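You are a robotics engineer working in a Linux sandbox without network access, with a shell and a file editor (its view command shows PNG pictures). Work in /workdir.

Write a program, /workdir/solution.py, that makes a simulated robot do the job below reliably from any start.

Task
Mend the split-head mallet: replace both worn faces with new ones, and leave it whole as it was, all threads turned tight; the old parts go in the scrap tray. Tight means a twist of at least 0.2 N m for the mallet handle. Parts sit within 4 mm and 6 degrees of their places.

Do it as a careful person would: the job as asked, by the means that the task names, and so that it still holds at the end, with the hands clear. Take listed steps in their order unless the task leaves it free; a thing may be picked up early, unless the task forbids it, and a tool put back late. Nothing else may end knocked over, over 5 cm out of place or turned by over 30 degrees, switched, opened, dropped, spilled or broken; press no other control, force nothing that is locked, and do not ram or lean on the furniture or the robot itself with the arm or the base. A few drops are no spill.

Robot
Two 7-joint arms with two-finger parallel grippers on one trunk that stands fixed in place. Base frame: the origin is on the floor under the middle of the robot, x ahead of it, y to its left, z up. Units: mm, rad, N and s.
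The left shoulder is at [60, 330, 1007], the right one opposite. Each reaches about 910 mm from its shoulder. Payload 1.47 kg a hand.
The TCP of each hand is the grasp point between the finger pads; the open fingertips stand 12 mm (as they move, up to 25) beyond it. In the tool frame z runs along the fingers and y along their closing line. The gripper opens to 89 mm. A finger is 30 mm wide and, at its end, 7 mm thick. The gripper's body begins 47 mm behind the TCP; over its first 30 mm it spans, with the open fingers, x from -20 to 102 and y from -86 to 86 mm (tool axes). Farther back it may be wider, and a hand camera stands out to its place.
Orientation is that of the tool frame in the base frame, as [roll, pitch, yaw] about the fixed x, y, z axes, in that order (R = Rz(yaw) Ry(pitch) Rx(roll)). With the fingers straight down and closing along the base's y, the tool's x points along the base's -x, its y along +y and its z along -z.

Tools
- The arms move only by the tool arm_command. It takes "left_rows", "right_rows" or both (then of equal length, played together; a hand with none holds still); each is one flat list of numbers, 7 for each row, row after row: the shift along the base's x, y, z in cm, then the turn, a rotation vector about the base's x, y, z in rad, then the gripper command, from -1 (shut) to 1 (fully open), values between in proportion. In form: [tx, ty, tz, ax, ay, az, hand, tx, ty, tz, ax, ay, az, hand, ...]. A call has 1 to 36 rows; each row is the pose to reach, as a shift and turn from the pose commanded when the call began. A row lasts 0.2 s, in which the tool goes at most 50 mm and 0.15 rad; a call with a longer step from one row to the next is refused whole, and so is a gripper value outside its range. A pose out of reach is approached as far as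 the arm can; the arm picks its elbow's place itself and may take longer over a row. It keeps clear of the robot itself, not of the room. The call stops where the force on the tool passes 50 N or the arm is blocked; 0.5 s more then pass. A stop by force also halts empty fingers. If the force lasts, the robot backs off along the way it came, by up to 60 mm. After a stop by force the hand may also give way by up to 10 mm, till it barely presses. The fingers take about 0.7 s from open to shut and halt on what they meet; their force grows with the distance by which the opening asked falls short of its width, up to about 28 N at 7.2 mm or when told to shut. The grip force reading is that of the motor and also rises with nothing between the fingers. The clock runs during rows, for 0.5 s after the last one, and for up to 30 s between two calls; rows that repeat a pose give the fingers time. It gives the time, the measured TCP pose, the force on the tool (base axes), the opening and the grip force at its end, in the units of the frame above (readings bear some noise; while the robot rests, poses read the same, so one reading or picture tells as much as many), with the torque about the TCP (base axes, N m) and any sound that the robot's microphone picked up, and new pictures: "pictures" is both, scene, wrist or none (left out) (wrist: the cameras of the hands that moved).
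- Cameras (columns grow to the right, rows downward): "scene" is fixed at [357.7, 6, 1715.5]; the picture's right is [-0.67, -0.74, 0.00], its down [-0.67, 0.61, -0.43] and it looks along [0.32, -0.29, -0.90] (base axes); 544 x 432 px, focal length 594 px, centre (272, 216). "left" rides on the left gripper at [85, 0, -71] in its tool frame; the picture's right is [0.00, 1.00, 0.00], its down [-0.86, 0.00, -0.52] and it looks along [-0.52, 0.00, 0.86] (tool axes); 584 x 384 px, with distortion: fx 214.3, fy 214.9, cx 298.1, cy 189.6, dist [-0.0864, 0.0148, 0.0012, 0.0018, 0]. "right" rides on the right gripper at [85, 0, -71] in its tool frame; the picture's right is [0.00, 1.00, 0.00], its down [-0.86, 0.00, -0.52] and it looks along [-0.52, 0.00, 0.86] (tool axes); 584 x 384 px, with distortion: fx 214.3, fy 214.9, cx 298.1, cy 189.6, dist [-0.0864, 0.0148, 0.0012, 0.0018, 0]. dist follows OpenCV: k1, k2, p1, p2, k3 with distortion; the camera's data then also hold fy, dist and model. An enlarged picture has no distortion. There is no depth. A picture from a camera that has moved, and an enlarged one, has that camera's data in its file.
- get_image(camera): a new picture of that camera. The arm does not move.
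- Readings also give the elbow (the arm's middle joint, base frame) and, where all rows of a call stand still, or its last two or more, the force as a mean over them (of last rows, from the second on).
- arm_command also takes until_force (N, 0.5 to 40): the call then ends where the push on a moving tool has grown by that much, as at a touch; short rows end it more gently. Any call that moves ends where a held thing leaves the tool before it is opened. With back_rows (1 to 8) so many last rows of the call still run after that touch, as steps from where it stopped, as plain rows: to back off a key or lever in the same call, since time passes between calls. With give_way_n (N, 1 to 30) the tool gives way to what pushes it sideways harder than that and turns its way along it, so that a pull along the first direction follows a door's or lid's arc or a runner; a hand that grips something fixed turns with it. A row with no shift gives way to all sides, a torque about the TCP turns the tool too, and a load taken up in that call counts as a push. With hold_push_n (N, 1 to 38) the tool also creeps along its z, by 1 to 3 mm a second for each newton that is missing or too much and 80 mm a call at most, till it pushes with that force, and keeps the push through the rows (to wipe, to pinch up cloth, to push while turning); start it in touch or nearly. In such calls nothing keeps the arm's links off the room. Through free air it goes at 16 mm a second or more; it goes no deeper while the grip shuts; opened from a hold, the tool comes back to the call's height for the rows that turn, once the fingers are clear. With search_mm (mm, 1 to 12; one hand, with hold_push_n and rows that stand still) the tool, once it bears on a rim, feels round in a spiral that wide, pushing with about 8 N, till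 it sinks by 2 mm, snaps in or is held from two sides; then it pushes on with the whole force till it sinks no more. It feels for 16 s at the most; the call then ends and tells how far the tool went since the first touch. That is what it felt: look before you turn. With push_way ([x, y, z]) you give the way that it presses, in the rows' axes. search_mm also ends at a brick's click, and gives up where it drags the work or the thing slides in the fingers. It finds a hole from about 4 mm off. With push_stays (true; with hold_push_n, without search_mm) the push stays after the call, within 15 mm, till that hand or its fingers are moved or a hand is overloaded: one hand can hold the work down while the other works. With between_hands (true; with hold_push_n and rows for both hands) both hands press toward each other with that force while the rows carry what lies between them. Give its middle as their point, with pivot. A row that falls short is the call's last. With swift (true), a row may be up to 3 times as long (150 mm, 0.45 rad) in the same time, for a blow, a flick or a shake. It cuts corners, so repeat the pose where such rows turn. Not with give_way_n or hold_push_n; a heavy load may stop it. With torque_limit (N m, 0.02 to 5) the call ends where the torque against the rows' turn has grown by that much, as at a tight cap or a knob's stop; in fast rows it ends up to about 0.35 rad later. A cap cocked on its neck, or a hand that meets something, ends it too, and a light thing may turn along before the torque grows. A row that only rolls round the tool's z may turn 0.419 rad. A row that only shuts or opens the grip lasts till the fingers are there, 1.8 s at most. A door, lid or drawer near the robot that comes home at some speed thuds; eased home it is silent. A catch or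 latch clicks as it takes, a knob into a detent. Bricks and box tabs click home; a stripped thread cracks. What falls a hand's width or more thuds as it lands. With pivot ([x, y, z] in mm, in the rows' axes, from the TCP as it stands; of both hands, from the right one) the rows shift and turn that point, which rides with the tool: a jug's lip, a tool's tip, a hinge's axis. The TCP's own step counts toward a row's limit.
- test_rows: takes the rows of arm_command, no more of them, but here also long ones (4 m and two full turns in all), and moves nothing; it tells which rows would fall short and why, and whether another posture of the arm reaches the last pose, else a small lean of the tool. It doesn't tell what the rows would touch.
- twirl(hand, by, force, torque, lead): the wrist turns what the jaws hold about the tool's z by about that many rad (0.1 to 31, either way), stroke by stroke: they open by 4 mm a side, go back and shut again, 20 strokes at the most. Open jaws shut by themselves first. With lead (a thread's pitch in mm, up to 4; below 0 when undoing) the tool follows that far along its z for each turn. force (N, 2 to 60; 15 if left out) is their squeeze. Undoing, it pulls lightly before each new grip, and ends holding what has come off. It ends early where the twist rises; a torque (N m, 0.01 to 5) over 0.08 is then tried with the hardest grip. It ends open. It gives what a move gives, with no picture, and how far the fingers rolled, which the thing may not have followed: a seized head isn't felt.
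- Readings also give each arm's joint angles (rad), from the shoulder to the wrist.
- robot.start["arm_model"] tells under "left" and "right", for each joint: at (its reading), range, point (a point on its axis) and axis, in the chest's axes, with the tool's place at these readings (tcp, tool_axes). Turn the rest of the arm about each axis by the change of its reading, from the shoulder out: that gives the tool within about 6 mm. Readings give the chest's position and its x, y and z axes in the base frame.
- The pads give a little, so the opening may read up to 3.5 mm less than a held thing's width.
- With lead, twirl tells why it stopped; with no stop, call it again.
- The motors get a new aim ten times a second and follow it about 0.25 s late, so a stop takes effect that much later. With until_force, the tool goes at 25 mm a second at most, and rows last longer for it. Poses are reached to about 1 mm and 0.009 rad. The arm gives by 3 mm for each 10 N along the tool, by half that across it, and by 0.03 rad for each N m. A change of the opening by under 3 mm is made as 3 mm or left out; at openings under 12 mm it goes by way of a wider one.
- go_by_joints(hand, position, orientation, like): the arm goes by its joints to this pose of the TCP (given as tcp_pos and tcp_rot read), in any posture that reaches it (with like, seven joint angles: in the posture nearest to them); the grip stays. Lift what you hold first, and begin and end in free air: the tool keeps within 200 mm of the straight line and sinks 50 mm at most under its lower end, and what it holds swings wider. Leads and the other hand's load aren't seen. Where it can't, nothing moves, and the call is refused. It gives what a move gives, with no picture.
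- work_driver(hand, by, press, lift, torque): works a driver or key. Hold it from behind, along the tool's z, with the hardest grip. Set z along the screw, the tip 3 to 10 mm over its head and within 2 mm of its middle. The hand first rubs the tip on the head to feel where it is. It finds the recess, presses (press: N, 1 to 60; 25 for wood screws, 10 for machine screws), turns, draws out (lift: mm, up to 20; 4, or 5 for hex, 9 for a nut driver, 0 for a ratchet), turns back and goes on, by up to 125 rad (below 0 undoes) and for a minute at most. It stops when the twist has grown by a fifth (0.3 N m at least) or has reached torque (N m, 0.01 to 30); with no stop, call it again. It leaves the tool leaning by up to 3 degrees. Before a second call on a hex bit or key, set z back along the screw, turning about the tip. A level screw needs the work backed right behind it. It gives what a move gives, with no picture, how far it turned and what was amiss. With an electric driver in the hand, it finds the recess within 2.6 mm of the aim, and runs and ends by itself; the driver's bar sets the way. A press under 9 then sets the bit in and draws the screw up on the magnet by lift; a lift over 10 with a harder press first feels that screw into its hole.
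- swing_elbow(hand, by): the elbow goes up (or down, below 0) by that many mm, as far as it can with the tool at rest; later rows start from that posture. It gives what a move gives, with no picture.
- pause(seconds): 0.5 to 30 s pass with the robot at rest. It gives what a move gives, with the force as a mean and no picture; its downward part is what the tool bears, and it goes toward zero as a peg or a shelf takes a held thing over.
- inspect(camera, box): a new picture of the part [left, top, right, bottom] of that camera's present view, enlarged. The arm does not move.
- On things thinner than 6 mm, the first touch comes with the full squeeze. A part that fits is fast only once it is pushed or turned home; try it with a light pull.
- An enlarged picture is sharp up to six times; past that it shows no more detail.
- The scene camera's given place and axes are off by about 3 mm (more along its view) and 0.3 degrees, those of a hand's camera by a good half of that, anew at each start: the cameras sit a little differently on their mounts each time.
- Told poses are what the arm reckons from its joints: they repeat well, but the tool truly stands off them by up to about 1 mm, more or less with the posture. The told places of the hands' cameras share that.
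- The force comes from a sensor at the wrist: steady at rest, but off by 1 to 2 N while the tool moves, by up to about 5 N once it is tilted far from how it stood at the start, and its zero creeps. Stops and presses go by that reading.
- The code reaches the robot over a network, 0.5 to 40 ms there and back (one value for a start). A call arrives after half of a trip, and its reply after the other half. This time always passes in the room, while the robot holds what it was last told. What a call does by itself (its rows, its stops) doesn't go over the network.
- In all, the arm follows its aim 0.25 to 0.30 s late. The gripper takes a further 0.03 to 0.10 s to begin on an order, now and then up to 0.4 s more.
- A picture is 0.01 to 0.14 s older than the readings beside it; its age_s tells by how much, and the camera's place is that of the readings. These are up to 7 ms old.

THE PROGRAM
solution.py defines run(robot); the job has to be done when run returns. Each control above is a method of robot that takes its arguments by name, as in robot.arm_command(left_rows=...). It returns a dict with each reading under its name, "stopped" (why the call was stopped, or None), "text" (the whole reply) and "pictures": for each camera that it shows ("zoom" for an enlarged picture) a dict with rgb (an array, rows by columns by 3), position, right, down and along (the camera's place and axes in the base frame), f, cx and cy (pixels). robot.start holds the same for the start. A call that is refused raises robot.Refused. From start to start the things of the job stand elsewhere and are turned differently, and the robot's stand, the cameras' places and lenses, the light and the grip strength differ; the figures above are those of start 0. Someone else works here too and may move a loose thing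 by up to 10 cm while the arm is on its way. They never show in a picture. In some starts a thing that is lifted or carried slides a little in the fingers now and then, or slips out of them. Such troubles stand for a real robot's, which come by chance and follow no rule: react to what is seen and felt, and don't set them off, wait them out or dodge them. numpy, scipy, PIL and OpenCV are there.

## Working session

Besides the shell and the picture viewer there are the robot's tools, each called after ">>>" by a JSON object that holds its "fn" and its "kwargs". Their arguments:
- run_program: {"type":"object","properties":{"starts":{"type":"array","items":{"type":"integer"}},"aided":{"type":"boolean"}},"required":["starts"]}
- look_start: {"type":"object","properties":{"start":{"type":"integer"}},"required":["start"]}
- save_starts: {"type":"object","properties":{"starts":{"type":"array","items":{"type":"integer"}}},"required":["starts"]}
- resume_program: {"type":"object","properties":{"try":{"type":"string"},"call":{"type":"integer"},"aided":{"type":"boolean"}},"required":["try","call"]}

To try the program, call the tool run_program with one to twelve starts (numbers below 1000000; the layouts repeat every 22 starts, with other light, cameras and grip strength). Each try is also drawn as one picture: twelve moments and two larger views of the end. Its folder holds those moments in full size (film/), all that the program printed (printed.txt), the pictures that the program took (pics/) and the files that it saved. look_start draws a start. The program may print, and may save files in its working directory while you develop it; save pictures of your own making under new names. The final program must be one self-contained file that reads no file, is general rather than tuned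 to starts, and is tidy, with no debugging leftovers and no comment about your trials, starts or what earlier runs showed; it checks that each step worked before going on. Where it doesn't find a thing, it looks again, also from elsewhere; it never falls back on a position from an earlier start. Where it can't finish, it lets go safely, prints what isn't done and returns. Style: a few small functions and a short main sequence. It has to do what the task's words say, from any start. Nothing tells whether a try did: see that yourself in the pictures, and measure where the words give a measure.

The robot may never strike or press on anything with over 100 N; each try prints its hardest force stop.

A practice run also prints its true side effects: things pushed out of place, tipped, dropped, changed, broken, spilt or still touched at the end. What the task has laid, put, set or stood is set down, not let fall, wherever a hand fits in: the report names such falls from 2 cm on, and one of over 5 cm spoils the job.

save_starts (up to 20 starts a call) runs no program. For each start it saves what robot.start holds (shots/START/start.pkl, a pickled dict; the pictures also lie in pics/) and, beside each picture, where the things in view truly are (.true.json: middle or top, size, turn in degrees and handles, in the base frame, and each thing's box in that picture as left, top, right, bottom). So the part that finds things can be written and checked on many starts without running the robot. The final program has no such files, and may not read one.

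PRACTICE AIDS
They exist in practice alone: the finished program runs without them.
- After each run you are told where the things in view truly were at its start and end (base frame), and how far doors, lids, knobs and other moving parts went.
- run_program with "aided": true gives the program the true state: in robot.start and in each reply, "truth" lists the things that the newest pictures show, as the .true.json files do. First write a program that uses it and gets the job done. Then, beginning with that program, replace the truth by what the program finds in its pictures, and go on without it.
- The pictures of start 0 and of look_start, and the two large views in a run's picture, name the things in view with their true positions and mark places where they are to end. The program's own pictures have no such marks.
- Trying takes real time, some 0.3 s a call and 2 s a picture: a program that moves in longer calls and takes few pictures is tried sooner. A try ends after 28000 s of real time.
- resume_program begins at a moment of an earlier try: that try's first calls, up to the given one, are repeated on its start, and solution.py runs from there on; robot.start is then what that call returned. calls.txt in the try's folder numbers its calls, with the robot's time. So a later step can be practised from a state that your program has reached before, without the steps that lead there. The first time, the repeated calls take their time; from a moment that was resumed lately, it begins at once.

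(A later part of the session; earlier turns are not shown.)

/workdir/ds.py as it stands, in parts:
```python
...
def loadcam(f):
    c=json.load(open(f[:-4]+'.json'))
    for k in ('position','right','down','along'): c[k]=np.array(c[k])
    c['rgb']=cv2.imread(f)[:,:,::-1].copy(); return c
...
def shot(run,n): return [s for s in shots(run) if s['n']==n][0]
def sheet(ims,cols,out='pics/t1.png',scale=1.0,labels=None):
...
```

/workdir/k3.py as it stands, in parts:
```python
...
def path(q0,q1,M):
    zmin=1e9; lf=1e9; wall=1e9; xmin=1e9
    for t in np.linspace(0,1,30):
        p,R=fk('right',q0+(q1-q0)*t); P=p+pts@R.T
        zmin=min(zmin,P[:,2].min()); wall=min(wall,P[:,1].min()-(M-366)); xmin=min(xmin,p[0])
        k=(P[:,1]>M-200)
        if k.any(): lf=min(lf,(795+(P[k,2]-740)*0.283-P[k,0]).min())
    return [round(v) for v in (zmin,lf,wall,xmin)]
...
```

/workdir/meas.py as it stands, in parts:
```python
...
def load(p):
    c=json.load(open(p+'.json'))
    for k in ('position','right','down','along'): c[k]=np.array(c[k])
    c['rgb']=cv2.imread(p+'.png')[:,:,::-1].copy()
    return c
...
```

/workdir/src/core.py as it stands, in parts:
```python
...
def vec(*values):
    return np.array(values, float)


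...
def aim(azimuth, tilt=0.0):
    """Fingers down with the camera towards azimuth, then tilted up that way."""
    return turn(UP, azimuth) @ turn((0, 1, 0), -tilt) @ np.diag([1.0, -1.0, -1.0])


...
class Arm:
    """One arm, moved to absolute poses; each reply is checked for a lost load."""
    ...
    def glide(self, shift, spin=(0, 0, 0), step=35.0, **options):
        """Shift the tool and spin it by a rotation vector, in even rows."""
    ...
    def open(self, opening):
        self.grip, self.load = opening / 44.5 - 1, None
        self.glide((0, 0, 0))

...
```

```bash
cd /workdir && cat > mv.py <<'E'
# things that moved while far from both hands' work, and in-hand slides
import sys,json,glob,numpy as np
for f in sorted(glob.glob(f'runs/{sys.argv[1]}*/calls.jsonl')):
    first=None; out=[]; seen=set()
    for l in open(f):
        c=json.loads(l)
        if 'left the tool' in (c.get('stopped') or ''): out.append(f"SLIP {c['n']} {c['hand']} {'>'.join(c['by'][1:])} z{c[c['hand']+'_tcp_pos'][2]-740:.0f} t{c['time_s']:.0f}")
        for t in c.get('truth',[]):
            if t['name'] in('new face','scrap tray','mallet leaflet','nail set') and (t['name']!='new face' or t['centre'][2]<765):
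                k=(t['name'],round(t['centre'][0]),round(t['centre'][1]))
                if not any(k[0]==s[0] and abs(k[1]-s[1])+abs(k[2]-s[2])<5 for s in seen):
                    if sum(s[0]==k[0] for s in seen)>=(2 if k[0]=='new face' else 1): out.append(f"MOVED {c['n']} {k} {'>'.join(c['by'][1:2])}")
                    seen.add(k)
    if out: print(f.split('/')[1],*out,sep=' | ')
E
python mv.py 01[258]; grep -h "nut at\|sunk\|tight\|# length\|jaw down\|# seat\|off?" runs/018_start{46,51,52,57,60}/log.txt | cut -c1-75 | sed 's/the twist at.*/T/' | tr '\n' ' ' | sed 's/# off/\n# off/g'; echo; grep -h "# M \|# stud" runs/018_start{59,57}/log.txt | cut -c1-110; python -c "
from ds import *
ims=[loadcam(shot('018_start54',139)['file'])['rgb'],cv2.imread('runs/018_start54/film/11_338s.png')[:,:,::-1] if os.path.exists('runs/018_start54/film/11_338s.png') else np.zeros((9,9,3)),loadcam(shot('018_start54',141)['file'])['rgb'],loadcam(shot('018_start55',63)['file'])['rgb']]
sheet(ims,2,scale=0.9)"
```

```text
018_start44 | SLIP 51 right park_jaw>move>glide z136 t202
018_start55 | SLIP 62 right scrap_face>move>glide z101 t219

# off? -1.47 [ 0.1 -0.4 -1.4] # seat [-0.51 -0.76  1.66] # seated 0.77 1.0 # seat [ 0.22 -0.89 -0.35] # seated 0.71 1.0 # jaw down [ 0.16  0.08 -0.28] # length 174.63 # nut at 76.37 # sunk 1.3 # tight 16.41 71.37  # tight 5.38 69.07 T 
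# off? -0.0 [ 0.3  0.2 -1.6] # seat [-0.27 -0.63 -0.01] # seated 0.8 1.0 # seat [ 0.5  -0.65  1.03] # seated 0.73 1.0 # jaw down [ 0.    0.09 -0.67] # length 179.2 # nut at 76.59 # sunk 1.4 # tight 16.41 70.59  # tight 6.32 67.99 T 
# off? -0.0 [ 0.1  0.5 -1.3] # seat [ 0.44 -0.63  0.76] # seated 0.77 1.0 # seat [0.46 1.55 0.37] # seated 0.69 1.0 # jaw down [-0.68 -0.55 -1.01] # length 177.4 # nut at 76.23 # sunk 1.3 # tight 16.23 69.83  # tight 5.06 68.03 T 
# off? -0.0 [-0.1  0.2 -1.3] # seat [ 0.07 -1.36  0.98] # seated 0.77 1.0 # seat [-0.01  0.43  0.12] # seated 0.71 1.0 # jaw down [-0.33  0.04 -0.42] # length 176.89 # nut at 76.34 # sunk 1.3 # tight 16.23 71.24  # tight 6.32 68.34 T 
# off? -0.0 [ 0.  -0.6 -1.6] # seat [-0.   -0.64  0.59] # seated 0.77 1.0 # seat [0.53 1.23 0.44] # seated 0.69 1.0 # jaw down [-0.67 -0.02 -1.38] # length 176.79 # nut at 76.61 # sunk 1.0 # tight 16.23 70.41  # tight 6.42 68.11 T 
# M [ 707.8  -129.58  742.06] -0.25 [-1.11 -0.54  1.09 -0.    0.   -0.  ] 23
# M [ 705.46 -129.73  738.54] 0.13 [ 0.06 -0.74  2.76 -0.   -0.   -0.  ] 23
# stud [ 0.17 -0.21  0.  ] 0.94 drift [0.04 0.04 0.  ] M [ 705.47 -129.72  738.74] 0.11
# stud [ 0.62 -0.38  0.  ] 0.85 drift [-0.05 -0.09  0.  ] M [ 705.47 -129.72  738.65] 0.12
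# stud [ 0.55 -0.19  0.  ] 0.89 drift [ 0.07 -0.1   0.  ] M [ 705.47 -129.73  738.7 ] 0.12
# stud [0.48 0.27 0.  ] 0.9 drift [ 0.04 -0.17  0.  ] M [ 705.47 -129.75  738.72] 0.12
# stud [0.45 0.29 0.  ] 0.9 drift [ 0.05 -0.13  0.  ] M [ 705.47 -129.76  738.75] 0.12
# stud [0.61 0.2  0.  ] 0.93 drift [ 0.18 -0.12  0.  ] M [ 705.48 -129.76  738.81] 0.11
```

View /workdir/pics/t1.png

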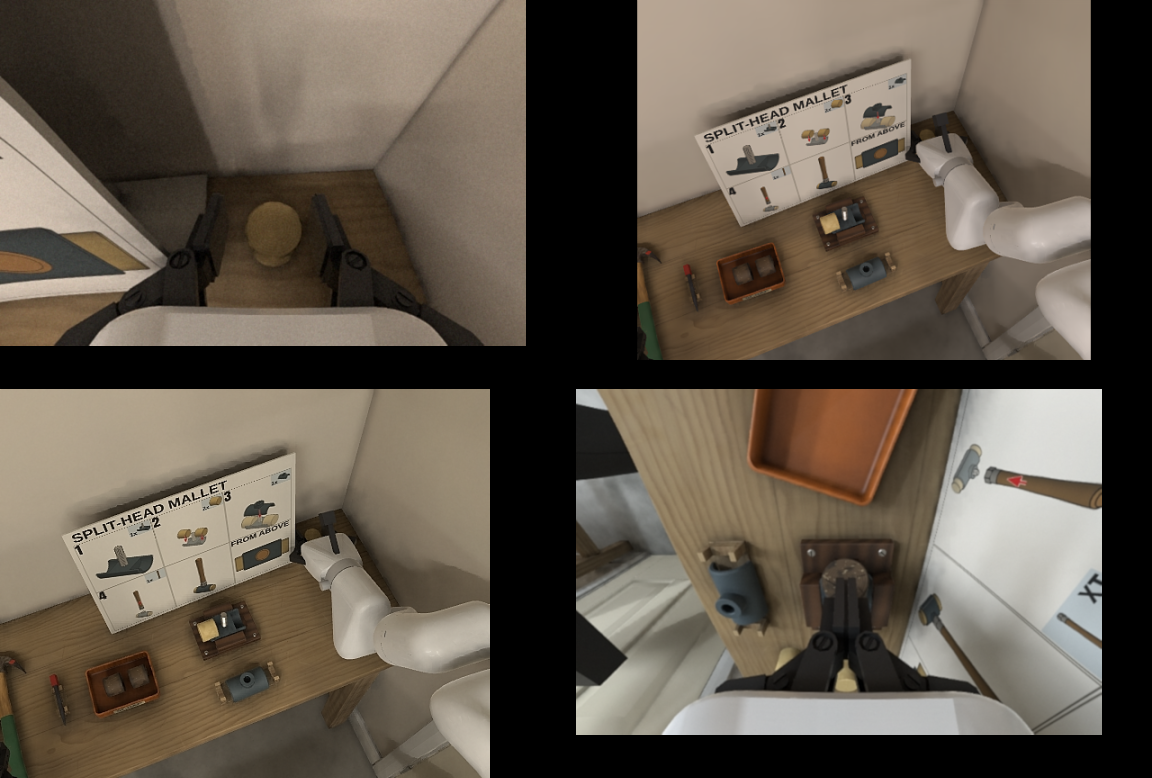

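```bash
cd /workdir && cat > src/x1.py <<'E'

def run(robot):
    a = Arm(robot, 'right'); a.grip = 54/44.5-1
    r = robot.r.test_rows(right_rows=[0.1,0,-2,0,0,0,0.2, 0.1,0,-4.5,0,0,0,0.2]); print(r['text'][-300:])
    for k in range(5):
        a.glide((0, 0, -9), step=5); print(a.pos, a.force, Rotation.from_matrix(a.rot @ aim(-4.1, 65).T).as_rotvec(degrees=True), a.stopped)
    r = robot.pause(seconds=0.5); print(r['right_moment'], r['right_elbow'], r['right_joint angles'])
    a.glide((0, -5, 0), step=2); print(a.pos, a.force)
    a.glide((0, 10, 0), step=2); print(a.pos, a.force)
E
cat src/core.py src/vision.py src/x1.py src/dev.py > solution.py; python - <<'E'
import json
for l in open('/workdir/runs/018_start54/calls.jsonl'):
    c=json.loads(l)
    if c['n'] in (131,132,134,135,137,138) and 'right_tcp_pos' in c: print(c['n'],c['right_tcp_pos'],c['right_tcp_rot'],c['right_moment'],c['right_elbow'],c['right_joint angles'])
E
```

```text
131 [807.8, -383.5, 923.6] [3.14, -1.131, -0.073] [0.01, -0.16, 0.01] [291.1, -349.0, 1193.1] [-0.087, 0.717, 0.03, 1.805, 0.033, -0.511, -0.044]
132 [807.6, -383.1, 923.4] [3.14, -1.131, -0.073] [0.02, -0.15, 0.04] [291.1, -349.0, 1193.1] [-0.087, 0.717, 0.031, 1.806, 0.033, -0.513, -0.044]
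134 [818.7, -385.0, 828.8] [-3.142, -1.133, -0.073] [0.0, -0.15, -0.02] [331.0, -353.0, 1127.9] [-0.091, 0.976, 0.031, 1.663, 0.019, -0.632, -0.04]
135 [818.3, -384.9, 828.7] [3.142, -1.131, -0.074] [0.02, -0.15, 0.03] [331.0, -353.0, 1127.9] [-0.091, 0.976, 0.031, 1.665, 0.019, -0.63, -0.04]
137 [819.7, -380.8, 787.0] [3.138, -1.136, -0.063] [0.02, -0.16, 0.04] [344.0, -353.0, 1093.8] [-0.089, 1.096, 0.033, 1.587, 0.01, -0.679, -0.037]
138 [820.9, -380.9, 786.1] [3.141, -1.136, -0.066] [0.02, -0.15, 0.03] [343.9, -354.0, 1092.0] [-0.091, 1.103, 0.033, 1.578, 0.007, -0.674, -0.035]
```

>>> {"fn": "resume_program", "kwargs": {"try": "018_start54", "call": 136}}

```text
start 54: the program ran to its end; ended at 344 s after 9 calls; force stops 0; side effects: sm handle is still touched; picture: runs/019_start54/film.png
truly, at the start (base frame, mm): new face middle [714.0, -282.0, 757.0], turned 149.0 degrees; new face middle [831.0, -386.0, 757.0], turned -103.0 degrees; mallet jaw middle [705.0, -130.0, 793.0], turned -90.0 degrees; mallet handle middle [705.0, -130.0, 917.0], turned -90.0 degrees; worn face middle [705.0, -95.0, 776.0], turned -177.0 degrees; worn face middle [705.0, -165.0, 776.0], turned -165.0 degrees; scrap top [670.0, 94.0, 744.0], turned -92.0 degrees
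truly, at the end (base frame, mm): new face middle [705.0, -95.0, 776.0], turned 180.0 degrees; new face middle [831.0, -386.0, 757.0], turned -103.0 degrees; mallet jaw middle [582.0, -130.0, 760.0], turned -88.0 degrees; mallet handle middle [590.0, 307.0, 934.0], turned -16.0 degrees; worn face middle [670.0, 61.0, 763.0], turned -1.0 degrees; worn face middle [671.0, 109.0, 763.0], turned 0.0 degrees; scrap top [670.0, 94.0, 744.0], turned -92.0 degrees; nail set middle [684.0, 216.0, 756.0], turned -90.0 degrees; green curved claw hammer middle [690.0, 314.0, 751.0], turned -90.0 degrees; yellow tack hammer middle [678.0, 448.0, 748.0], turned -90.0 degrees; scrap tray middle [670.0, 94.0, 753.0], turned -92.0 degrees; mallet leaflet middle [840.0, -120.0, 890.0], turned -88.0 degrees; hammer peg middle [622.0, 561.0, 782.0], turned -90.0 degrees; mallet crown middle [705.0, -130.0, 787.0], turned -90.0 degrees; hammer peg middle [664.0, 561.0, 782.0], turned -90.0 degrees; hammer peg middle [706.0, 561.0, 782.0], turned -90.0 degrees
every row is in reach
[ 818.1 -384.9  819.6] [-0.8 -0.2 -0.3] [-0.    0.2  -0.11] 
[ 819.1 -384.1  812. ] [-0.9  0.   0. ] [-0.03  0.09 -0.05] 
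[ 819.4 -382.4  804.1] [-0.6  0.2 -0.3] [-0.1  -0.2   0.13] 
[ 819.5 -381.7  795.7] [-0.8 -0.1 -0.5] [-0.1  -0.2   0.19] 
[ 819.4 -381.1  786.1] [-0.7 -0.2 -0.4] [-0.09 -0.08  0.13] 
[0.02, -0.15, 0.04] [343.8, -352.9, 1094.0] [-0.087, 1.098, 0.031, 1.587, 0.012, -0.679, -0.038]
[ 820.5 -378.   786.9] [-0.8 -0.2 -0.4]
[ 818.9 -379.8  783.3] [-0.7  0.  -0.6]
```

```bash
cd /workdir && cat > src/x1.py <<'E'

def run(robot):
    a = Arm(robot, 'right'); a.grip = 54/44.5-1
    p0 = a.pos.copy()
    def g(d, w=(0, 0, 0)):
        global cmd
        a.glide(d, w, step=8); cmd = cmd + d; print(cmd - p0, a.pos - cmd, a.force, a.stopped[:40])
    global cmd; cmd = p0.copy()
    g(vec(0, 0, -45))
    r = robot.pause(seconds=3); print(r['right_tcp_pos'] - cmd); robot.get_image(camera='right'); robot.get_image(camera='scene')
    g(vec(0, 0, 0.5)); g(vec(0, -3, 0)); g(vec(0, -3, 0)); g(vec(0, 6, 0)); g(vec(0, 0, 45)); g(vec(-60, 0, 0)); g(vec(0, 0, -45)); g(vec(-60, 0, 0));  g(vec(0, 0, 45)); g(vec(120, 0, 0)); g(vec(0, 0, 0), (0, 0, 0.15)); g(vec(0, 0, -45))
E
cat src/core.py src/vision.py src/x1.py src/dev.py > solution.py
```

```text
(no output)
```

>>> {"fn": "resume_program", "kwargs": {"try": "018_start54", "call": 136}}

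```text
start 54: the program ran to its end; ended at 359 s after 16 calls; force stops 1, the hardest at 54 N; side effects: sm handle is still touched; picture: runs/020_start54/film.png
truly, at the start (base frame, mm): new face middle [714.0, -282.0, 757.0], turned 149.0 degrees; new face middle [831.0, -386.0, 757.0], turned -103.0 degrees; mallet jaw middle [705.0, -130.0, 793.0], turned -90.0 degrees; mallet handle middle [705.0, -130.0, 917.0], turned -90.0 degrees; worn face middle [705.0, -95.0, 776.0], turned -177.0 degrees; worn face middle [705.0, -165.0, 776.0], turned -165.0 degrees; scrap top [670.0, 94.0, 744.0], turned -92.0 degrees
truly, at the end (base frame, mm): new face middle [705.0, -95.0, 776.0], turned 180.0 degrees; new face middle [837.0, -377.0, 757.0], turned -91.0 degrees; mallet jaw middle [582.0, -130.0, 760.0], turned -88.0 degrees; mallet handle middle [590.0, 307.0, 933.0], turned -16.0 degrees; worn face middle [670.0, 61.0, 763.0], turned -1.0 degrees; worn face middle [671.0, 109.0, 763.0], turned 0.0 degrees; scrap top [670.0, 94.0, 744.0], turned -92.0 degrees; nail set middle [684.0, 216.0, 756.0], turned -90.0 degrees; green curved claw hammer middle [690.0, 314.0, 751.0], turned -90.0 degrees; yellow tack hammer middle [678.0, 448.0, 748.0], turned -90.0 degrees; scrap tray middle [670.0, 94.0, 753.0], turned -92.0 degrees; mallet crown middle [705.0, -130.0, 787.0], turned -90.0 degrees; hammer peg middle [622.0, 561.0, 782.0], turned -90.0 degrees; mallet leaflet middle [850.0, -106.0, 890.0], turned -89.0 degrees; hammer peg middle [664.0, 561.0, 782.0], turned -90.0 degrees; hammer peg middle [706.0, 561.0, 782.0], turned -90.0 degrees
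[  0.   0. -45.] [0.9 4.2 2. ] [-0.5 -0.4 -0.5] 
[0.5 4.5 1.6]
[  0.    0.  -44.5] [0.5 4.5 1.1] [-0.7 -0.1 -0.4] 
[  0.   -3.  -44.5] [1.2 9.3 1.7] [-0.6 -0.1 -0.4] 
[  0.   -6.  -44.5] [ 2.3 14.2  3. ] [-0.8 -0.2 -0.3] 
[  0.    0.  -44.5] [0.2 4.7 0.6] [-0.6  0.  -0.5] 
[0.  0.  0.5] [ -0.2   5.4 -38.3] [-0.8  0.  -0.6] stopped in row 3 (right hand): the arm w
[-60.    0.    0.5] [ -0.2   8.1 -41.9] [-0.6  0.  -0.5] 
[-60.    0.  -44.5] [  0.4  11.5 -18.7] [-0.7 -0.1 -0.4] stopped in row 6 (right hand): the arm w
[-120.     0.   -44.5] [  0.9  12.6 -20.4] [-0.5 -0.1 -0.5] 
[-120.     0.     0.5] [  0.8  11.4 -59.4] [-0.6 -0.1 -0.7] stopped in row 3 (right hand): the arm w
[0.  0.  0.5] [  1.   11.7 -61.2] [-1.   0.  -0.4] 
[0.  0.  0.5] [  0.9  14.4 -60.9] [-0.6 -1.3 -0.1] stopped in row 2 (right hand): the arm w
[  0.    0.  -44.5] [  7.3  14.8 -23.4] [-0.9  0.3  2.7] stopped in row 6 (right hand): the force
```

```bash
cd /workdir && python -c "
import cv2,json
im=cv2.imread('runs/019_start54/film.png'); print(im.shape); h=im.shape[0]; cv2.imwrite('pics/t1.png',im[int(h*0.55):])
for l in open('runs/020_start54/calls.jsonl'):
    c=json.loads(l)
    if 'right_tcp_pos' in c: print(c['n'],c['right_joint angles'],c['right_moment'],(c['stopped'] or '')[:170] if c['n'] in (9,16) else '')
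"
```

```text
(1000, 1280, 3)
1 [-0.089, 1.1, 0.033, 1.587, 0.01, -0.681, -0.037] [0.05, -0.14, 0.07] 
2 [-0.087, 1.1, 0.033, 1.588, 0.01, -0.681, -0.037] [0.03, -0.15, 0.04] 
5 [-0.087, 1.1, 0.033, 1.588, 0.01, -0.681, -0.037] [0.03, -0.14, 0.04] 
6 [-0.091, 1.098, 0.037, 1.587, 0.002, -0.677, -0.035] [0.02, -0.14, 0.03] 
7 [-0.093, 1.098, 0.038, 1.585, -0.007, -0.677, -0.033] [0.03, -0.14, 0.04] 
8 [-0.087, 1.098, 0.033, 1.59, 0.01, -0.681, -0.037] [0.02, -0.14, 0.01] 
9 [-0.087, 1.082, 0.033, 1.602, 0.01, -0.679, -0.037] [0.02, -0.18, 0.02] stopped in row 3 (right hand): the arm was blocked (forearm on something outside); the commanded pose is now the measured one
10 [-0.101, 0.97, 0.038, 1.881, -0.005, -0.841, -0.03] [0.02, -0.15, 0.01] 
11 [-0.094, 1.042, 0.037, 1.833, -0.005, -0.869, -0.031] [0.02, -0.14, 0.04] 
12 [-0.105, 0.963, 0.035, 2.07, -0.019, -1.026, -0.026] [0.02, -0.15, 0.04] 
13 [-0.105, 0.949, 0.035, 2.079, -0.017, -1.025, -0.026] [0.02, -0.17, 0.02] 
14 [-0.079, 1.148, 0.033, 1.555, 0.005, -0.698, -0.033] [0.01, -0.15, 0.02] 
15 [-0.087, 1.147, 0.04, 1.557, -0.017, -0.698, -0.028] [0.03, -0.15, 0.02] 
16 [-0.084, 1.22, 0.038, 1.482, -0.023, -0.75, -0.028] [0.02, 0.09, -0.01] stopped in row 6 (right hand): the force on the tool passed its limit at 54 N (the readings are from after the stop); the commanded pose is now the measured one
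```

View /workdir/pics/t1.png

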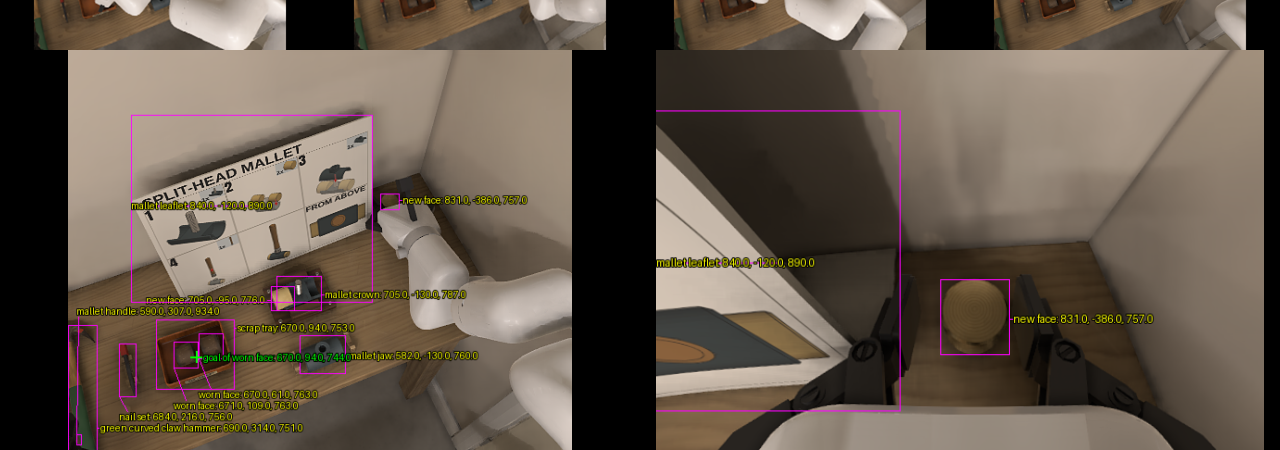

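```bash
cd /workdir && cat kin.py; python - <<'E'
import pickle,numpy as np
s=pickle.load(open('/workdir/shots/0/start.pkl','rb')); m=s['arm_model']['right']
print({k:(v if k!='joints' else '') for k,v in m.items()} if isinstance(m,dict) else m)
E
```

```text
import numpy as np, pickle
from scipy.spatial.transform import Rotation as Rot
from scipy.optimize import least_squares
S=pickle.load(open('/workdir/shots/0/start.pkl','rb'))
def fk(hand,q,model=None,frames=False):
    m=(model or S['arm_model'])[hand]
    R=np.eye(3); t=np.zeros(3); pts=[]
    for a,p,ax,qi in zip(m['at'],m['point'],m['axis'],q):
        p=np.array(p); ax=np.array(ax); ax=ax/np.linalg.norm(ax)
        Ri=Rot.from_rotvec(ax*(qi-a)).as_matrix()
        pts.append(R@p+t+[0,0,1007])
        t=R@(p-Ri@p)+t; R=R@Ri
    pos=R@np.array(m['tcp'])+t+[0,0,1007]; Rt=R@np.array(m['tool_axes']).T
    return (pos,Rt,pts) if frames else (pos,Rt)
def ik(hand,pos,R,q0=None,w=1e-3):
    m=S['arm_model'][hand]; q0=np.array(m['at'] if q0 is None else q0); rg=np.array(m['range'])
    def f(q):
        p,Rt=fk(hand,q)
        return np.r_[p-pos,300*Rot.from_matrix(Rt@R.T).as_rotvec(),w*(q-q0)]
    r=least_squares(f,np.clip(q0,rg[:,0]+1e-3,rg[:,1]-1e-3),bounds=(rg[:,0],rg[:,1]))
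    return r.x,np.linalg.norm(r.fun[:6])
DOWN=np.diag([-1.,1,-1])
if __name__=='__main__':
    for y in (-230,-180,-130):
        for z in (980,1000,1010,1020,1030,1040,1060,1080):
            q,e=ik('right',np.array([705,y,z]),DOWN)
            print(y,z,np.round(q,2),round(e,1))
{'at': [-1.01805, -0.74526, 0.56077, 2.17328, 0.36966, 1.62734, 2.57803], 'range': [[-3.05433, 3.05433], [-2.02458, 2.05949], [-3.05433, 3.05433], [-0.05236, 3.15905], [-3.05433, 3.05433], [-1.65806, 3.10669], [-3.05433, 3.05433]], 'point': [[60.0, -330.0, 0.0], [60.0, -330.0, 0.0], [-44.3, -160.9, 215.3], [-3.4, -174.0, 245.5], [297.1, -330.8, 337.1], [297.1, -330.8, 337.1], [361.4, -371.5, 240.1]], 'axis': [[0.0, 0.0, 1.0], [0.8511, 0.525, 0.0], [-0.3561, 0.5772, 0.7349], [0.5155, 0.7773, -0.3607], [0.844, -0.5334, 0.0568], [0.5343, 0.8453, 0.0], [0.0002, -0.0001, -1.0]], 'slides': [False, False, False, False, False, False, False], 'tcp': [361.4, -371.5, 90.3], 'tool_axes': [[-1.0, 0.0002, -0.0002], [0.0002, 1.0, -0.0001], [0.0002, -0.0001, -1.0]]}
```

```bash
cd /workdir && python -c "
from ds import *
ims=[loadcam(shot('020_start54',4)['file'])['rgb'][60:400,280:],loadcam('start0/pics/000_scene.png')['rgb'][60:400,280:],loadcam(shot('018_start54',140)['file'])['rgb']]
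sheet([cv2.resize(i,None,fx=k,fy=k,interpolation=cv2.INTER_CUBIC) for i,k in zip(ims[::2],(1.7,1.2))],2)"
```

```text
(no output)
```

View /workdir/pics/t1.png

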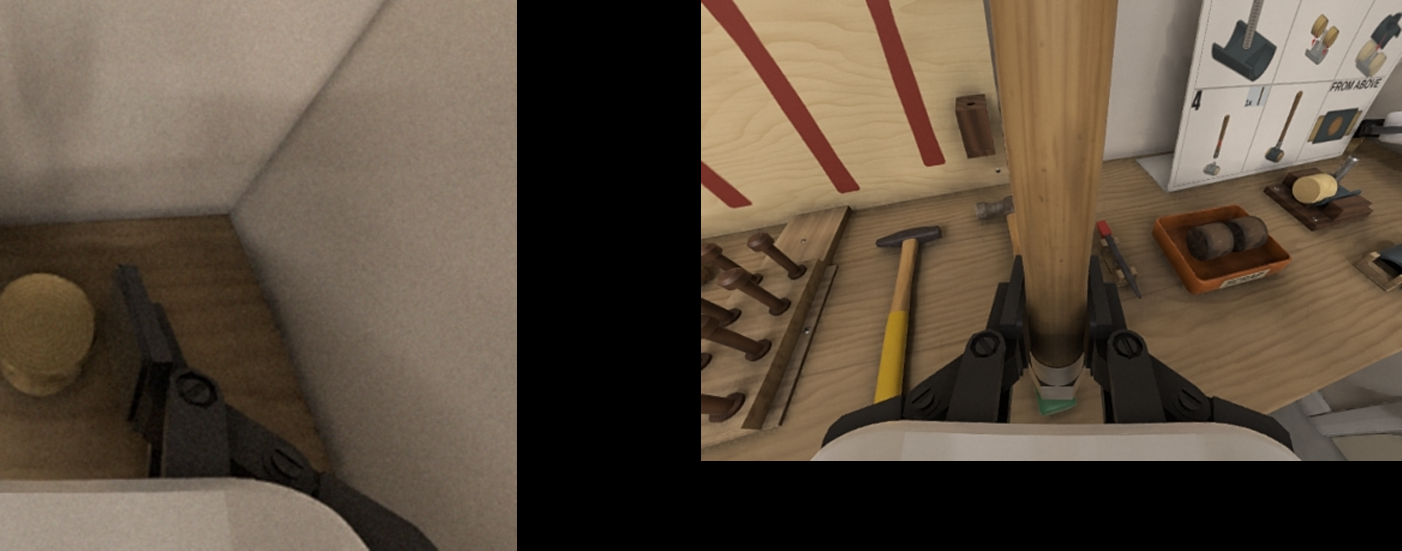

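```bash
cd /workdir && cat b.sh && cat src/core.py
```

```text
cd /workdir && cat src/core.py src/vision.py src/steps.py src/dev.py > solution.py && python -m pyflakes solution.py 2>/dev/null; python -c "import ast;ast.parse(open('solution.py').read())"; wc -l solution.py
"""Mend the split-head mallet: handle off, jaw off, worn faces out, new faces in, jaw on, handle on.

The right hand does the work and the looking; the left hand holds the handle meanwhile.
Lengths are in mm and angles in degrees, except for joint angles and the robot's own calls.
"""
from collections import namedtuple

import cv2
import numpy as np
from scipy.optimize import least_squares
from scipy.spatial.transform import Rotation

UP = np.array([0.0, 0.0, 1.0])
SHOULDER = np.array([60.0, -330.0, 1007.0])
WORKSPACE = np.array([690.0, -220.0, 740.0])

# The mallet in its holder: x across the head, y along it, z up from the bench.
SCREWS = np.array([(x, y, 13.2) for x in (-34.22, 34.22) for y in (-52.14, 52.14)])
AXIS, BOSS_TOP, THREAD_START, STUD_TOP, HANDLE_GRIP = 36.0, 69.0, 76.0, 82.0, 245.0
FACE_LENGTH, FACE_END, PITCH, FERRULE = 34.0, 52.0, 1.75, 34.7
FACE_WIDTH, BOSS_WIDTH, KNOB_WIDTH, SHAFT_WIDTH = 37.5, 28.0, 27.0, 24.0

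# Colours are logarithms, less those of the bench: lightness, red over green, green over blue.
TINT = np.array([(1 / 3, 1 / 3, 1 / 3), (1, -1, 0), (0, 1, -1)]).T
BRIGHT, DARK, WARM = np.full(3, 1 / 3), np.full(3, -1 / 3), np.array([1, 0.5, -1])
Kind = namedtuple("Kind", "name colour size slack")
JAW = Kind("jaw", lambda light, red, yellow: (red < -0.21) & (yellow < -0.25), (42, 76), 12)
TRAY = Kind("scrap tray", lambda light, red, yellow: red > 0.17, (99, 130), 14)
NEW = Kind("new face", lambda light, red, yellow: yellow - red + light / 4 > 0.11, (38, 46), 15)
SEATED = Kind("seated face", lambda light, red, yellow: yellow - red > 0.015, None, None)
WALL = Kind("wall", lambda light, red, yellow: yellow < -0.12, None, None)


class Failed(Exception):
    """A step did not work."""


def vec(*values):
    return np.array(values, float)


def turn(axis, degrees):
    return Rotation.from_rotvec(np.radians(degrees) * np.asarray(axis, float)).as_matrix()


def heading(azimuth):
    return turn(UP, azimuth)[:, 0]


def azimuth_of(v):
    return np.degrees(np.arctan2(v[1], v[0]))


def level(v):
    return v * (1, 1, 0)


def aim(azimuth, tilt=0.0):
    """Fingers down with the camera towards azimuth, then tilted up that way."""
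    return turn(UP, azimuth) @ turn((0, 1, 0), -tilt) @ np.diag([1.0, -1.0, -1.0])


def reach(opening):
    """How far the fingertips stand beyond the TCP at this opening."""
    return np.sqrt(55.0 ** 2 - (opening / 2 - 9.0) ** 2) - 30.0


def end_grip(end, out, side, slant, past=4.0):
    """The pose that holds a face by its outer 12 mm, coming from side at slant to its axis."""
    s, c = np.sin(np.radians(slant)), np.cos(np.radians(slant))
    z, x = -c * out - s * side, s * out - c * side
    return end - 12 * out - past * side - reach(FACE_WIDTH) * z + 15 * x, np.column_stack([x, np.cross(z, x), z])


class Arm:
    """One arm, moved to absolute poses; each reply is checked for a lost load."""

    def __init__(self, robot, hand):
        self.robot, self.hand, self.grip, self.load = robot, hand, 1.0, None
        self.read(robot.start)

    def read(self, reply, goal=None):
        self.stopped = reply["stopped"] or ""
        self.pos = vec(*reply[self.hand + "_tcp_pos"])
        self.rot = Rotation.from_euler("xyz", reply[self.hand + "_tcp_rot"]).as_matrix()
        self.opening = reply[self.hand + "_opening"]
        self.force = vec(*reply[self.hand + "_wrist_force"])
        self.roll = reply[self.hand + "_joint angles"][6]
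        self.goal, self.goal_rot = goal if goal and not self.stopped and self.near(*goal) else (self.pos, self.rot)
        if self.load and abs(self.opening - self.load) > 4:
            self.load = None
            raise Failed(f"the {self.hand} hand does not hold its part")

    def near(self, pos, rot):
        return np.linalg.norm(self.pos - pos) < 4 and Rotation.from_matrix(self.rot @ rot.T).magnitude() < 0.04

    def rest(self):
        self.read(self.robot.pause(seconds=0.5), (self.goal, self.goal_rot))

    def glide(self, shift, spin=(0, 0, 0), step=35.0, **options):
        """Shift the tool and spin it by a rotation vector, in even rows."""
        shift, spin = vec(*shift), vec(*spin)
        count = int(min(36, 1 + max(np.linalg.norm(shift) / step, np.linalg.norm(spin) / 0.13)))
        rows = [float(v) for k in np.arange(1, count + 1) / count
                for v in (*(k * shift / 10), *(k * spin), self.grip)]
        reply = self.robot.arm_command(**{self.hand + "_rows": rows}, **options)
        self.read(reply, (self.goal + shift, Rotation.from_rotvec(spin).as_matrix() @ self.goal_rot))

    def move(self, pos=None, rot=None, step=35.0):
        pos = self.goal if pos is None else pos
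        rot = self.goal_rot if rot is None else rot
        for _ in range(2):
            self.glide(pos - self.goal, Rotation.from_matrix(rot @ self.goal_rot.T).as_rotvec(), step)
            if self.near(pos, rot):
                return
            if self.stopped:
                break
        raise Failed(f"the {self.hand} arm did not get to {pos.round()} {self.stopped}")

    def by_joints(self, pos, rot, like):
        angles = Rotation.from_matrix(rot).as_euler("xyz")
        self.read(self.robot.go_by_joints(hand=self.hand, position=pos.tolist(),
                                          orientation=angles.tolist(), like=like))
        if not self.near(pos, rot):
            self.move(pos, rot)

    def way_round(self, azimuth):
        """The turn about the vertical (rad) to this azimuth that the wrist has room for."""
        angle = np.radians((azimuth - azimuth_of(self.goal_rot[:, 0]) + 180) % 360 - 180)
        return min(angle + vec(-2, 0, 2) * np.pi, key=lambda a: abs(self.roll - a))

    def swing(self, azimuth):
        angle = self.way_round(azimuth)
        parts = 1 + int(abs(angle) / 4.5)
        for _ in range(parts):
            self.glide((0, 0, 0), UP * angle / parts)

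    def touch(self, shift, force, step):
        """Creep along shift; tell whether something stopped the tool."""
        self.glide(shift, step=step, until_force=force)
        return bool(self.stopped)

    def open(self, opening):
        self.grip, self.load = opening / 44.5 - 1, None
        self.glide((0, 0, 0))

    def grasp(self, width):
        self.grip, self.load = -1.0, width
        self.glide((0, 0, 0))

    def twirl(self, **options):
        """Twirl what is between the fingers; tell how far they rolled (rad)."""
        self.load = None
        reply = self.robot.twirl(hand=self.hand, force=30, **options)
        self.read(reply)
        self.grip = -1.0 if "held" in self.stopped else self.opening / 44.5 - 1
        return abs(reply["fingers rolled"])
```

```bash
cd /workdir && cat src/vision.py && cat src/dev.py
```

```text
class View:
    """A picture and its camera, corrected by the error (shift, turn) of the camera's mount."""

    def __init__(self, picture, error=np.zeros(6), wood=np.zeros(3)):
        self.picture, self.wood = picture, wood
        told = np.array([picture[key] for key in ("right", "down", "along")])
        self.origin = picture["position"] + error[:3] @ told
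        self.axes = Rotation.from_rotvec(error[3:6]).as_matrix().T @ told

    def project(self, points):
        lens = self.picture
        x, y, depth = np.moveaxis((points - self.origin) @ self.axes.T, -1, 0)
        x, y = np.array([x, y]) / np.maximum(depth, 1.0)
        k1, k2, p1, p2, k3 = lens.get("dist", np.zeros(5))
        r2 = x * x + y * y
        gain = 1 + r2 * (k1 + r2 * (k2 + r2 * k3)) + 2 * (p1 * y + p2 * x)
        return np.stack([lens["f"] * (x * gain + p2 * r2) + lens["cx"],
                         lens.get("fy", lens["f"]) * (y * gain + p1 * r2) + lens["cy"]], -1)

    def shows(self, point):
        pixel, size = self.project(point), vec(*self.picture["rgb"].shape[1::-1])
        return np.all(abs(pixel - size / 2) < size / 2 - 18)

    def plan(self, centre, half, scale=1, azimuth=0):
        """A level rectangle round centre, as log colours, and the place of each of its pixels."""
        x, y = np.meshgrid(*[np.arange(-round(h * scale), round(h * scale) + 1) / scale for h in half])
        grid = centre + np.dstack([x, y, 0 * x]) @ turn(UP, azimuth).T
        shrink = self.picture["f"] / np.linalg.norm(self.origin - centre) / scale
        rgb = cv2.GaussianBlur(np.float32(self.picture["rgb"]), (0, 0), 0.45 * shrink)
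        pixels = np.float32(np.clip(self.project(grid), -9, 999))
        flat = cv2.remap(rgb, pixels, None, cv2.INTER_LINEAR, borderMode=cv2.BORDER_REPLICATE)
        return np.log(flat + 4), grid

    def tints(self, centre, half, azimuth=0):
        image = cv2.GaussianBlur(self.plan(centre, half, 1, azimuth)[0], (0, 0), 1)
        return np.moveaxis(image @ TINT - self.wood, -1, 0)

    def share(self, kind, centre, half, azimuth=0):
        """How much of a level rectangle has the colour of this kind of thing."""
        light, red, yellow = self.tints(centre, half, azimuth)
        return kind.colour(0 * light, red, yellow).mean()

    def patches(self, kind, centre, half):
        """Middle and azimuth of each patch on the bench with this kind's colour and size."""
        light, red, yellow = self.tints(centre, (half, half))
        wooden = np.hypot(red, yellow) < 0.06
        light -= np.median(light[wooden]) if wooden.any() else 0
        mask = cv2.morphologyEx(np.uint8(kind.colour(light, red, yellow)), cv2.MORPH_OPEN, np.ones((3, 3)))
        found = []
        for outline in cv2.findContours(mask, cv2.RETR_EXTERNAL, cv2.CHAIN_APPROX_SIMPLE)[0]:
            (x, y), sides, angle = cv2.minAreaRect(outline)
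            around = cv2.getRectSubPix(np.float32(wooden), (int(max(sides)) + 70,) * 2, (x, y))
            if np.abs(np.sort(sides) - kind.size).max() < kind.slack and around.mean() > 0.15:
                found.append((centre + (x - half, y - half, 0), angle + 90 * (sides[1] > sides[0])))
        return sorted(found, key=lambda patch: np.linalg.norm(patch[0] - centre))

    def disc(self, guess, radius, search, shade=BRIGHT, facing=None):
        """Middle and score (up to 1) of a level disc that has more of shade than its surround."""
        scale = 5
        image, grid = self.plan(guess, [search + radius + 2] * 2, scale)
        gy, gx = np.gradient(cv2.GaussianBlur(image @ np.float32(shade), (0, 0), 1.5) * scale)
        steep = np.hypot(gx, gy) + 0.05
        x, y = np.meshgrid(*[np.arange(-round(radius * scale) - 6, round(radius * scale) + 7)] * 2)
        r = np.hypot(x, y) + 1e-6
        ring = np.exp(-0.5 * (r - radius * scale) ** 2)
        if facing is not None:
            ring *= x * facing[0] + y * facing[1] > 0.25 * r
        ring /= -ring.sum() * r
        score = cv2.filter2D(gx / steep, -1, ring * x) + cv2.filter2D(gy / steep, -1, ring * y)
        score[np.linalg.norm(grid - guess, axis=2) > search] = 0
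        near = np.linalg.norm(grid - grid.reshape(-1, 3)[score.argmax()], axis=2) < 1.5
        weight = near * (np.maximum(score - 0.93 * score.max(), 0) + 1e-9)
        return np.tensordot(weight, grid, 2) / weight.sum(), score.max()


class Site:
    """What the arm's camera has learnt: the bench's colour, the holder's place and its own error."""

    def __init__(self, arm):
        self.arm, self.wood = arm, np.zeros(3)
        self.camera = View(arm.robot.start["pictures"][arm.hand])
        self.camera.origin = (self.camera.origin - arm.pos) @ arm.rot
        self.camera.axes = self.camera.axes @ arm.rot
        self.assume(WORKSPACE, 0)

    def assume(self, origin, azimuth):
        self.sightings, self.error, self.origin, self.azimuth = [], np.zeros(6), origin, azimuth

    def at(self, *offset):
        return self.origin + turn(UP, self.azimuth) @ offset

    def aim(self, azimuth, tilt=0.0):
        return aim(self.azimuth + azimuth, tilt)

    def look(self, centre=None, radius=None):
        """A picture from where the hand is; with a centre, enlarged round it."""
        arm = self.arm
        arm.rest()
        if centre is None:
            return View(arm.robot.get_image(camera=arm.hand)["pictures"][arm.hand], self.error, self.wood)
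        cross = centre + radius * np.array([(0, 0, 0), (1, 0, 0), (0, 1, 0), (-1, 0, 0), (0, -1, 0)])
        pixels = self.camera.project((cross - arm.pos) @ arm.rot)
        size = vec(*self.camera.picture["rgb"].shape[1::-1])
        half = size * np.clip(np.abs(pixels - pixels[0]).max() / size[1], 1 / 12, 0.49)
        middle = np.clip(pixels[0], half, size - half)
        box = [int(v) for v in (*(middle - half), *(middle + half))]
        return View(arm.robot.inspect(camera=arm.hand, box=box)["pictures"]["zoom"], self.error, self.wood)

    def travel(self, pos, rot):
        """Go to a pose above the work; a wide turn of the hand is made where the arm has room."""
        arm, azimuth = self.arm, azimuth_of(rot[:, 0])
        if abs(arm.way_round(azimuth)) > 2:
            arm.move(self.at(-70, 0, 160), aim(azimuth_of(arm.rot[:, 0])))
            arm.swing(azimuth)
        arm.move(pos, rot)

    def look_down(self, spot, radius, azimuth=0):
        """An enlarged picture from right above a spot."""
        rot = aim(azimuth, 15)
        self.travel(level(spot) + (self.origin[2] + 235) * UP - rot @ self.camera.origin, rot)
        return self.look(spot, radius)

    def sight(self, view, search=4):
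        """Refit to the holder's screws in this view; give how far off they still seem in it."""
        seen = []
        for screw in SCREWS:
            spot, score = view.disc(self.at(*screw), 3.5, search)
            if score > 0.62 and view.shows(spot):
                seen.append((view.picture, screw, view.axes @ (spot - view.origin)))
        self.sightings += seen
        prior = np.r_[np.zeros(6), self.origin, self.azimuth]
        spread = np.r_[[1.8] * 3, [0.0025] * 3, 10, 10, 10, 5]

        def misses(fit, sightings):
            for picture, screw, ray in sightings:
                camera, spot = View(picture, fit), fit[6:9] + turn(UP, fit[9]) @ screw
                ray = ray @ camera.axes
                yield camera.origin + ray * (spot[2] - camera.origin[2]) / ray[2] - spot

        def cost(x):
            return np.r_[np.ravel(list(misses(prior + x * spread, self.sightings))) / 0.3, x]

        fit = prior + spread * least_squares(cost, np.zeros(10), loss="soft_l1", f_scale=2, max_nfev=30).x
        self.error, self.origin, self.azimuth = fit[:6], fit[6:9], fit[9]
        view.__init__(view.picture, self.error, self.wood)
        return np.mean(list(misses(fit, seen)) or [np.zeros(3)], axis=0)


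import json as _json, traceback as _tb
class Spy:
    def __init__(s, robot):
        s.r, s.start, s.Refused, s.n = robot, robot.start, robot.Refused, 0
        s.f = open('log.txt', 'w'); s.j = open('calls.jsonl', 'w'); s.seen = {}; s.truth = robot.start.get('truth', [])
    def note(s, *a): print('#', *a, file=s.f, flush=True)
    def __getattr__(s, name):
        def call(**kw):
            r = getattr(s.r, name)(**kw); s.n += 1
            st = [f for f in _tb.extract_stack()[:-1] if f.name not in ('<module>',)][-9:]
            names = [f.name for f in st]
            if 'run' in names: names = names[names.index('run') + 1:]
            h = kw.get('hand') or kw.get('camera') or ('left' if 'left_rows' in kw else 'right')
            if h == 'scene': h = 'right'
            rec = {k: v for k, v in r.items() if k not in ('pictures', 'text')}; rec.update(n=s.n, call=name, by=names, hand=h)
            s.j.write(_json.dumps(rec, default=lambda o: np.asarray(o).tolist()) + '\n'); s.j.flush()
            if name in ('get_image', 'inspect'):
                s.truth = r.get('truth', [])
                T = [f"{t['name'].replace('mallet ', '')}{[round(v) for v in t.get('centre', t.get('top'))]}/{t['yaw']:.0f}/{t.get('tilt')}" for t in s.truth
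                     if t['name'] not in ('scrap tray',) and s.seen.get((t['name'], str(t.get('centre', t.get('top'))), t.get('tilt'))) is None]
                for t in s.truth: s.seen[(t['name'], str(t.get('centre', t.get('top'))), t.get('tilt'))] = 1
                print(s.n, name, h[0], '>'.join(names[-3:]), *T, file=s.f, flush=True)
            else:
                R = Rotation.from_euler('xyz', r[h + '_tcp_rot']).as_matrix()
                print(s.n, f"{r['time_s']:.0f}s", h[0], '>'.join(n for n in names if n != 'glide'), r[h + '_tcp_pos'], f"az{azimuth_of(R[:, 0]):.0f}", 'F', r[h + '_wrist_force'], 'o', r[h + '_opening'],
                      'q', np.round(r[h + '_joint angles'], 1).tolist(), (r['stopped'] or '')[-60:], file=s.f, flush=True)
            return r
        return call
_run = run
np.set_printoptions(precision=2, suppress=True, linewidth=200)
def NOTE(*a): SPY.note(*[round(float(v), 2) if isinstance(v, (float, np.floating)) else v for v in a])
def run(robot):
    global SPY
    SPY = Spy(robot)
    try: _run(SPY)
    except Exception:
        SPY.note(_tb.format_exc()); print(_tb.format_exc()[-400:])
```

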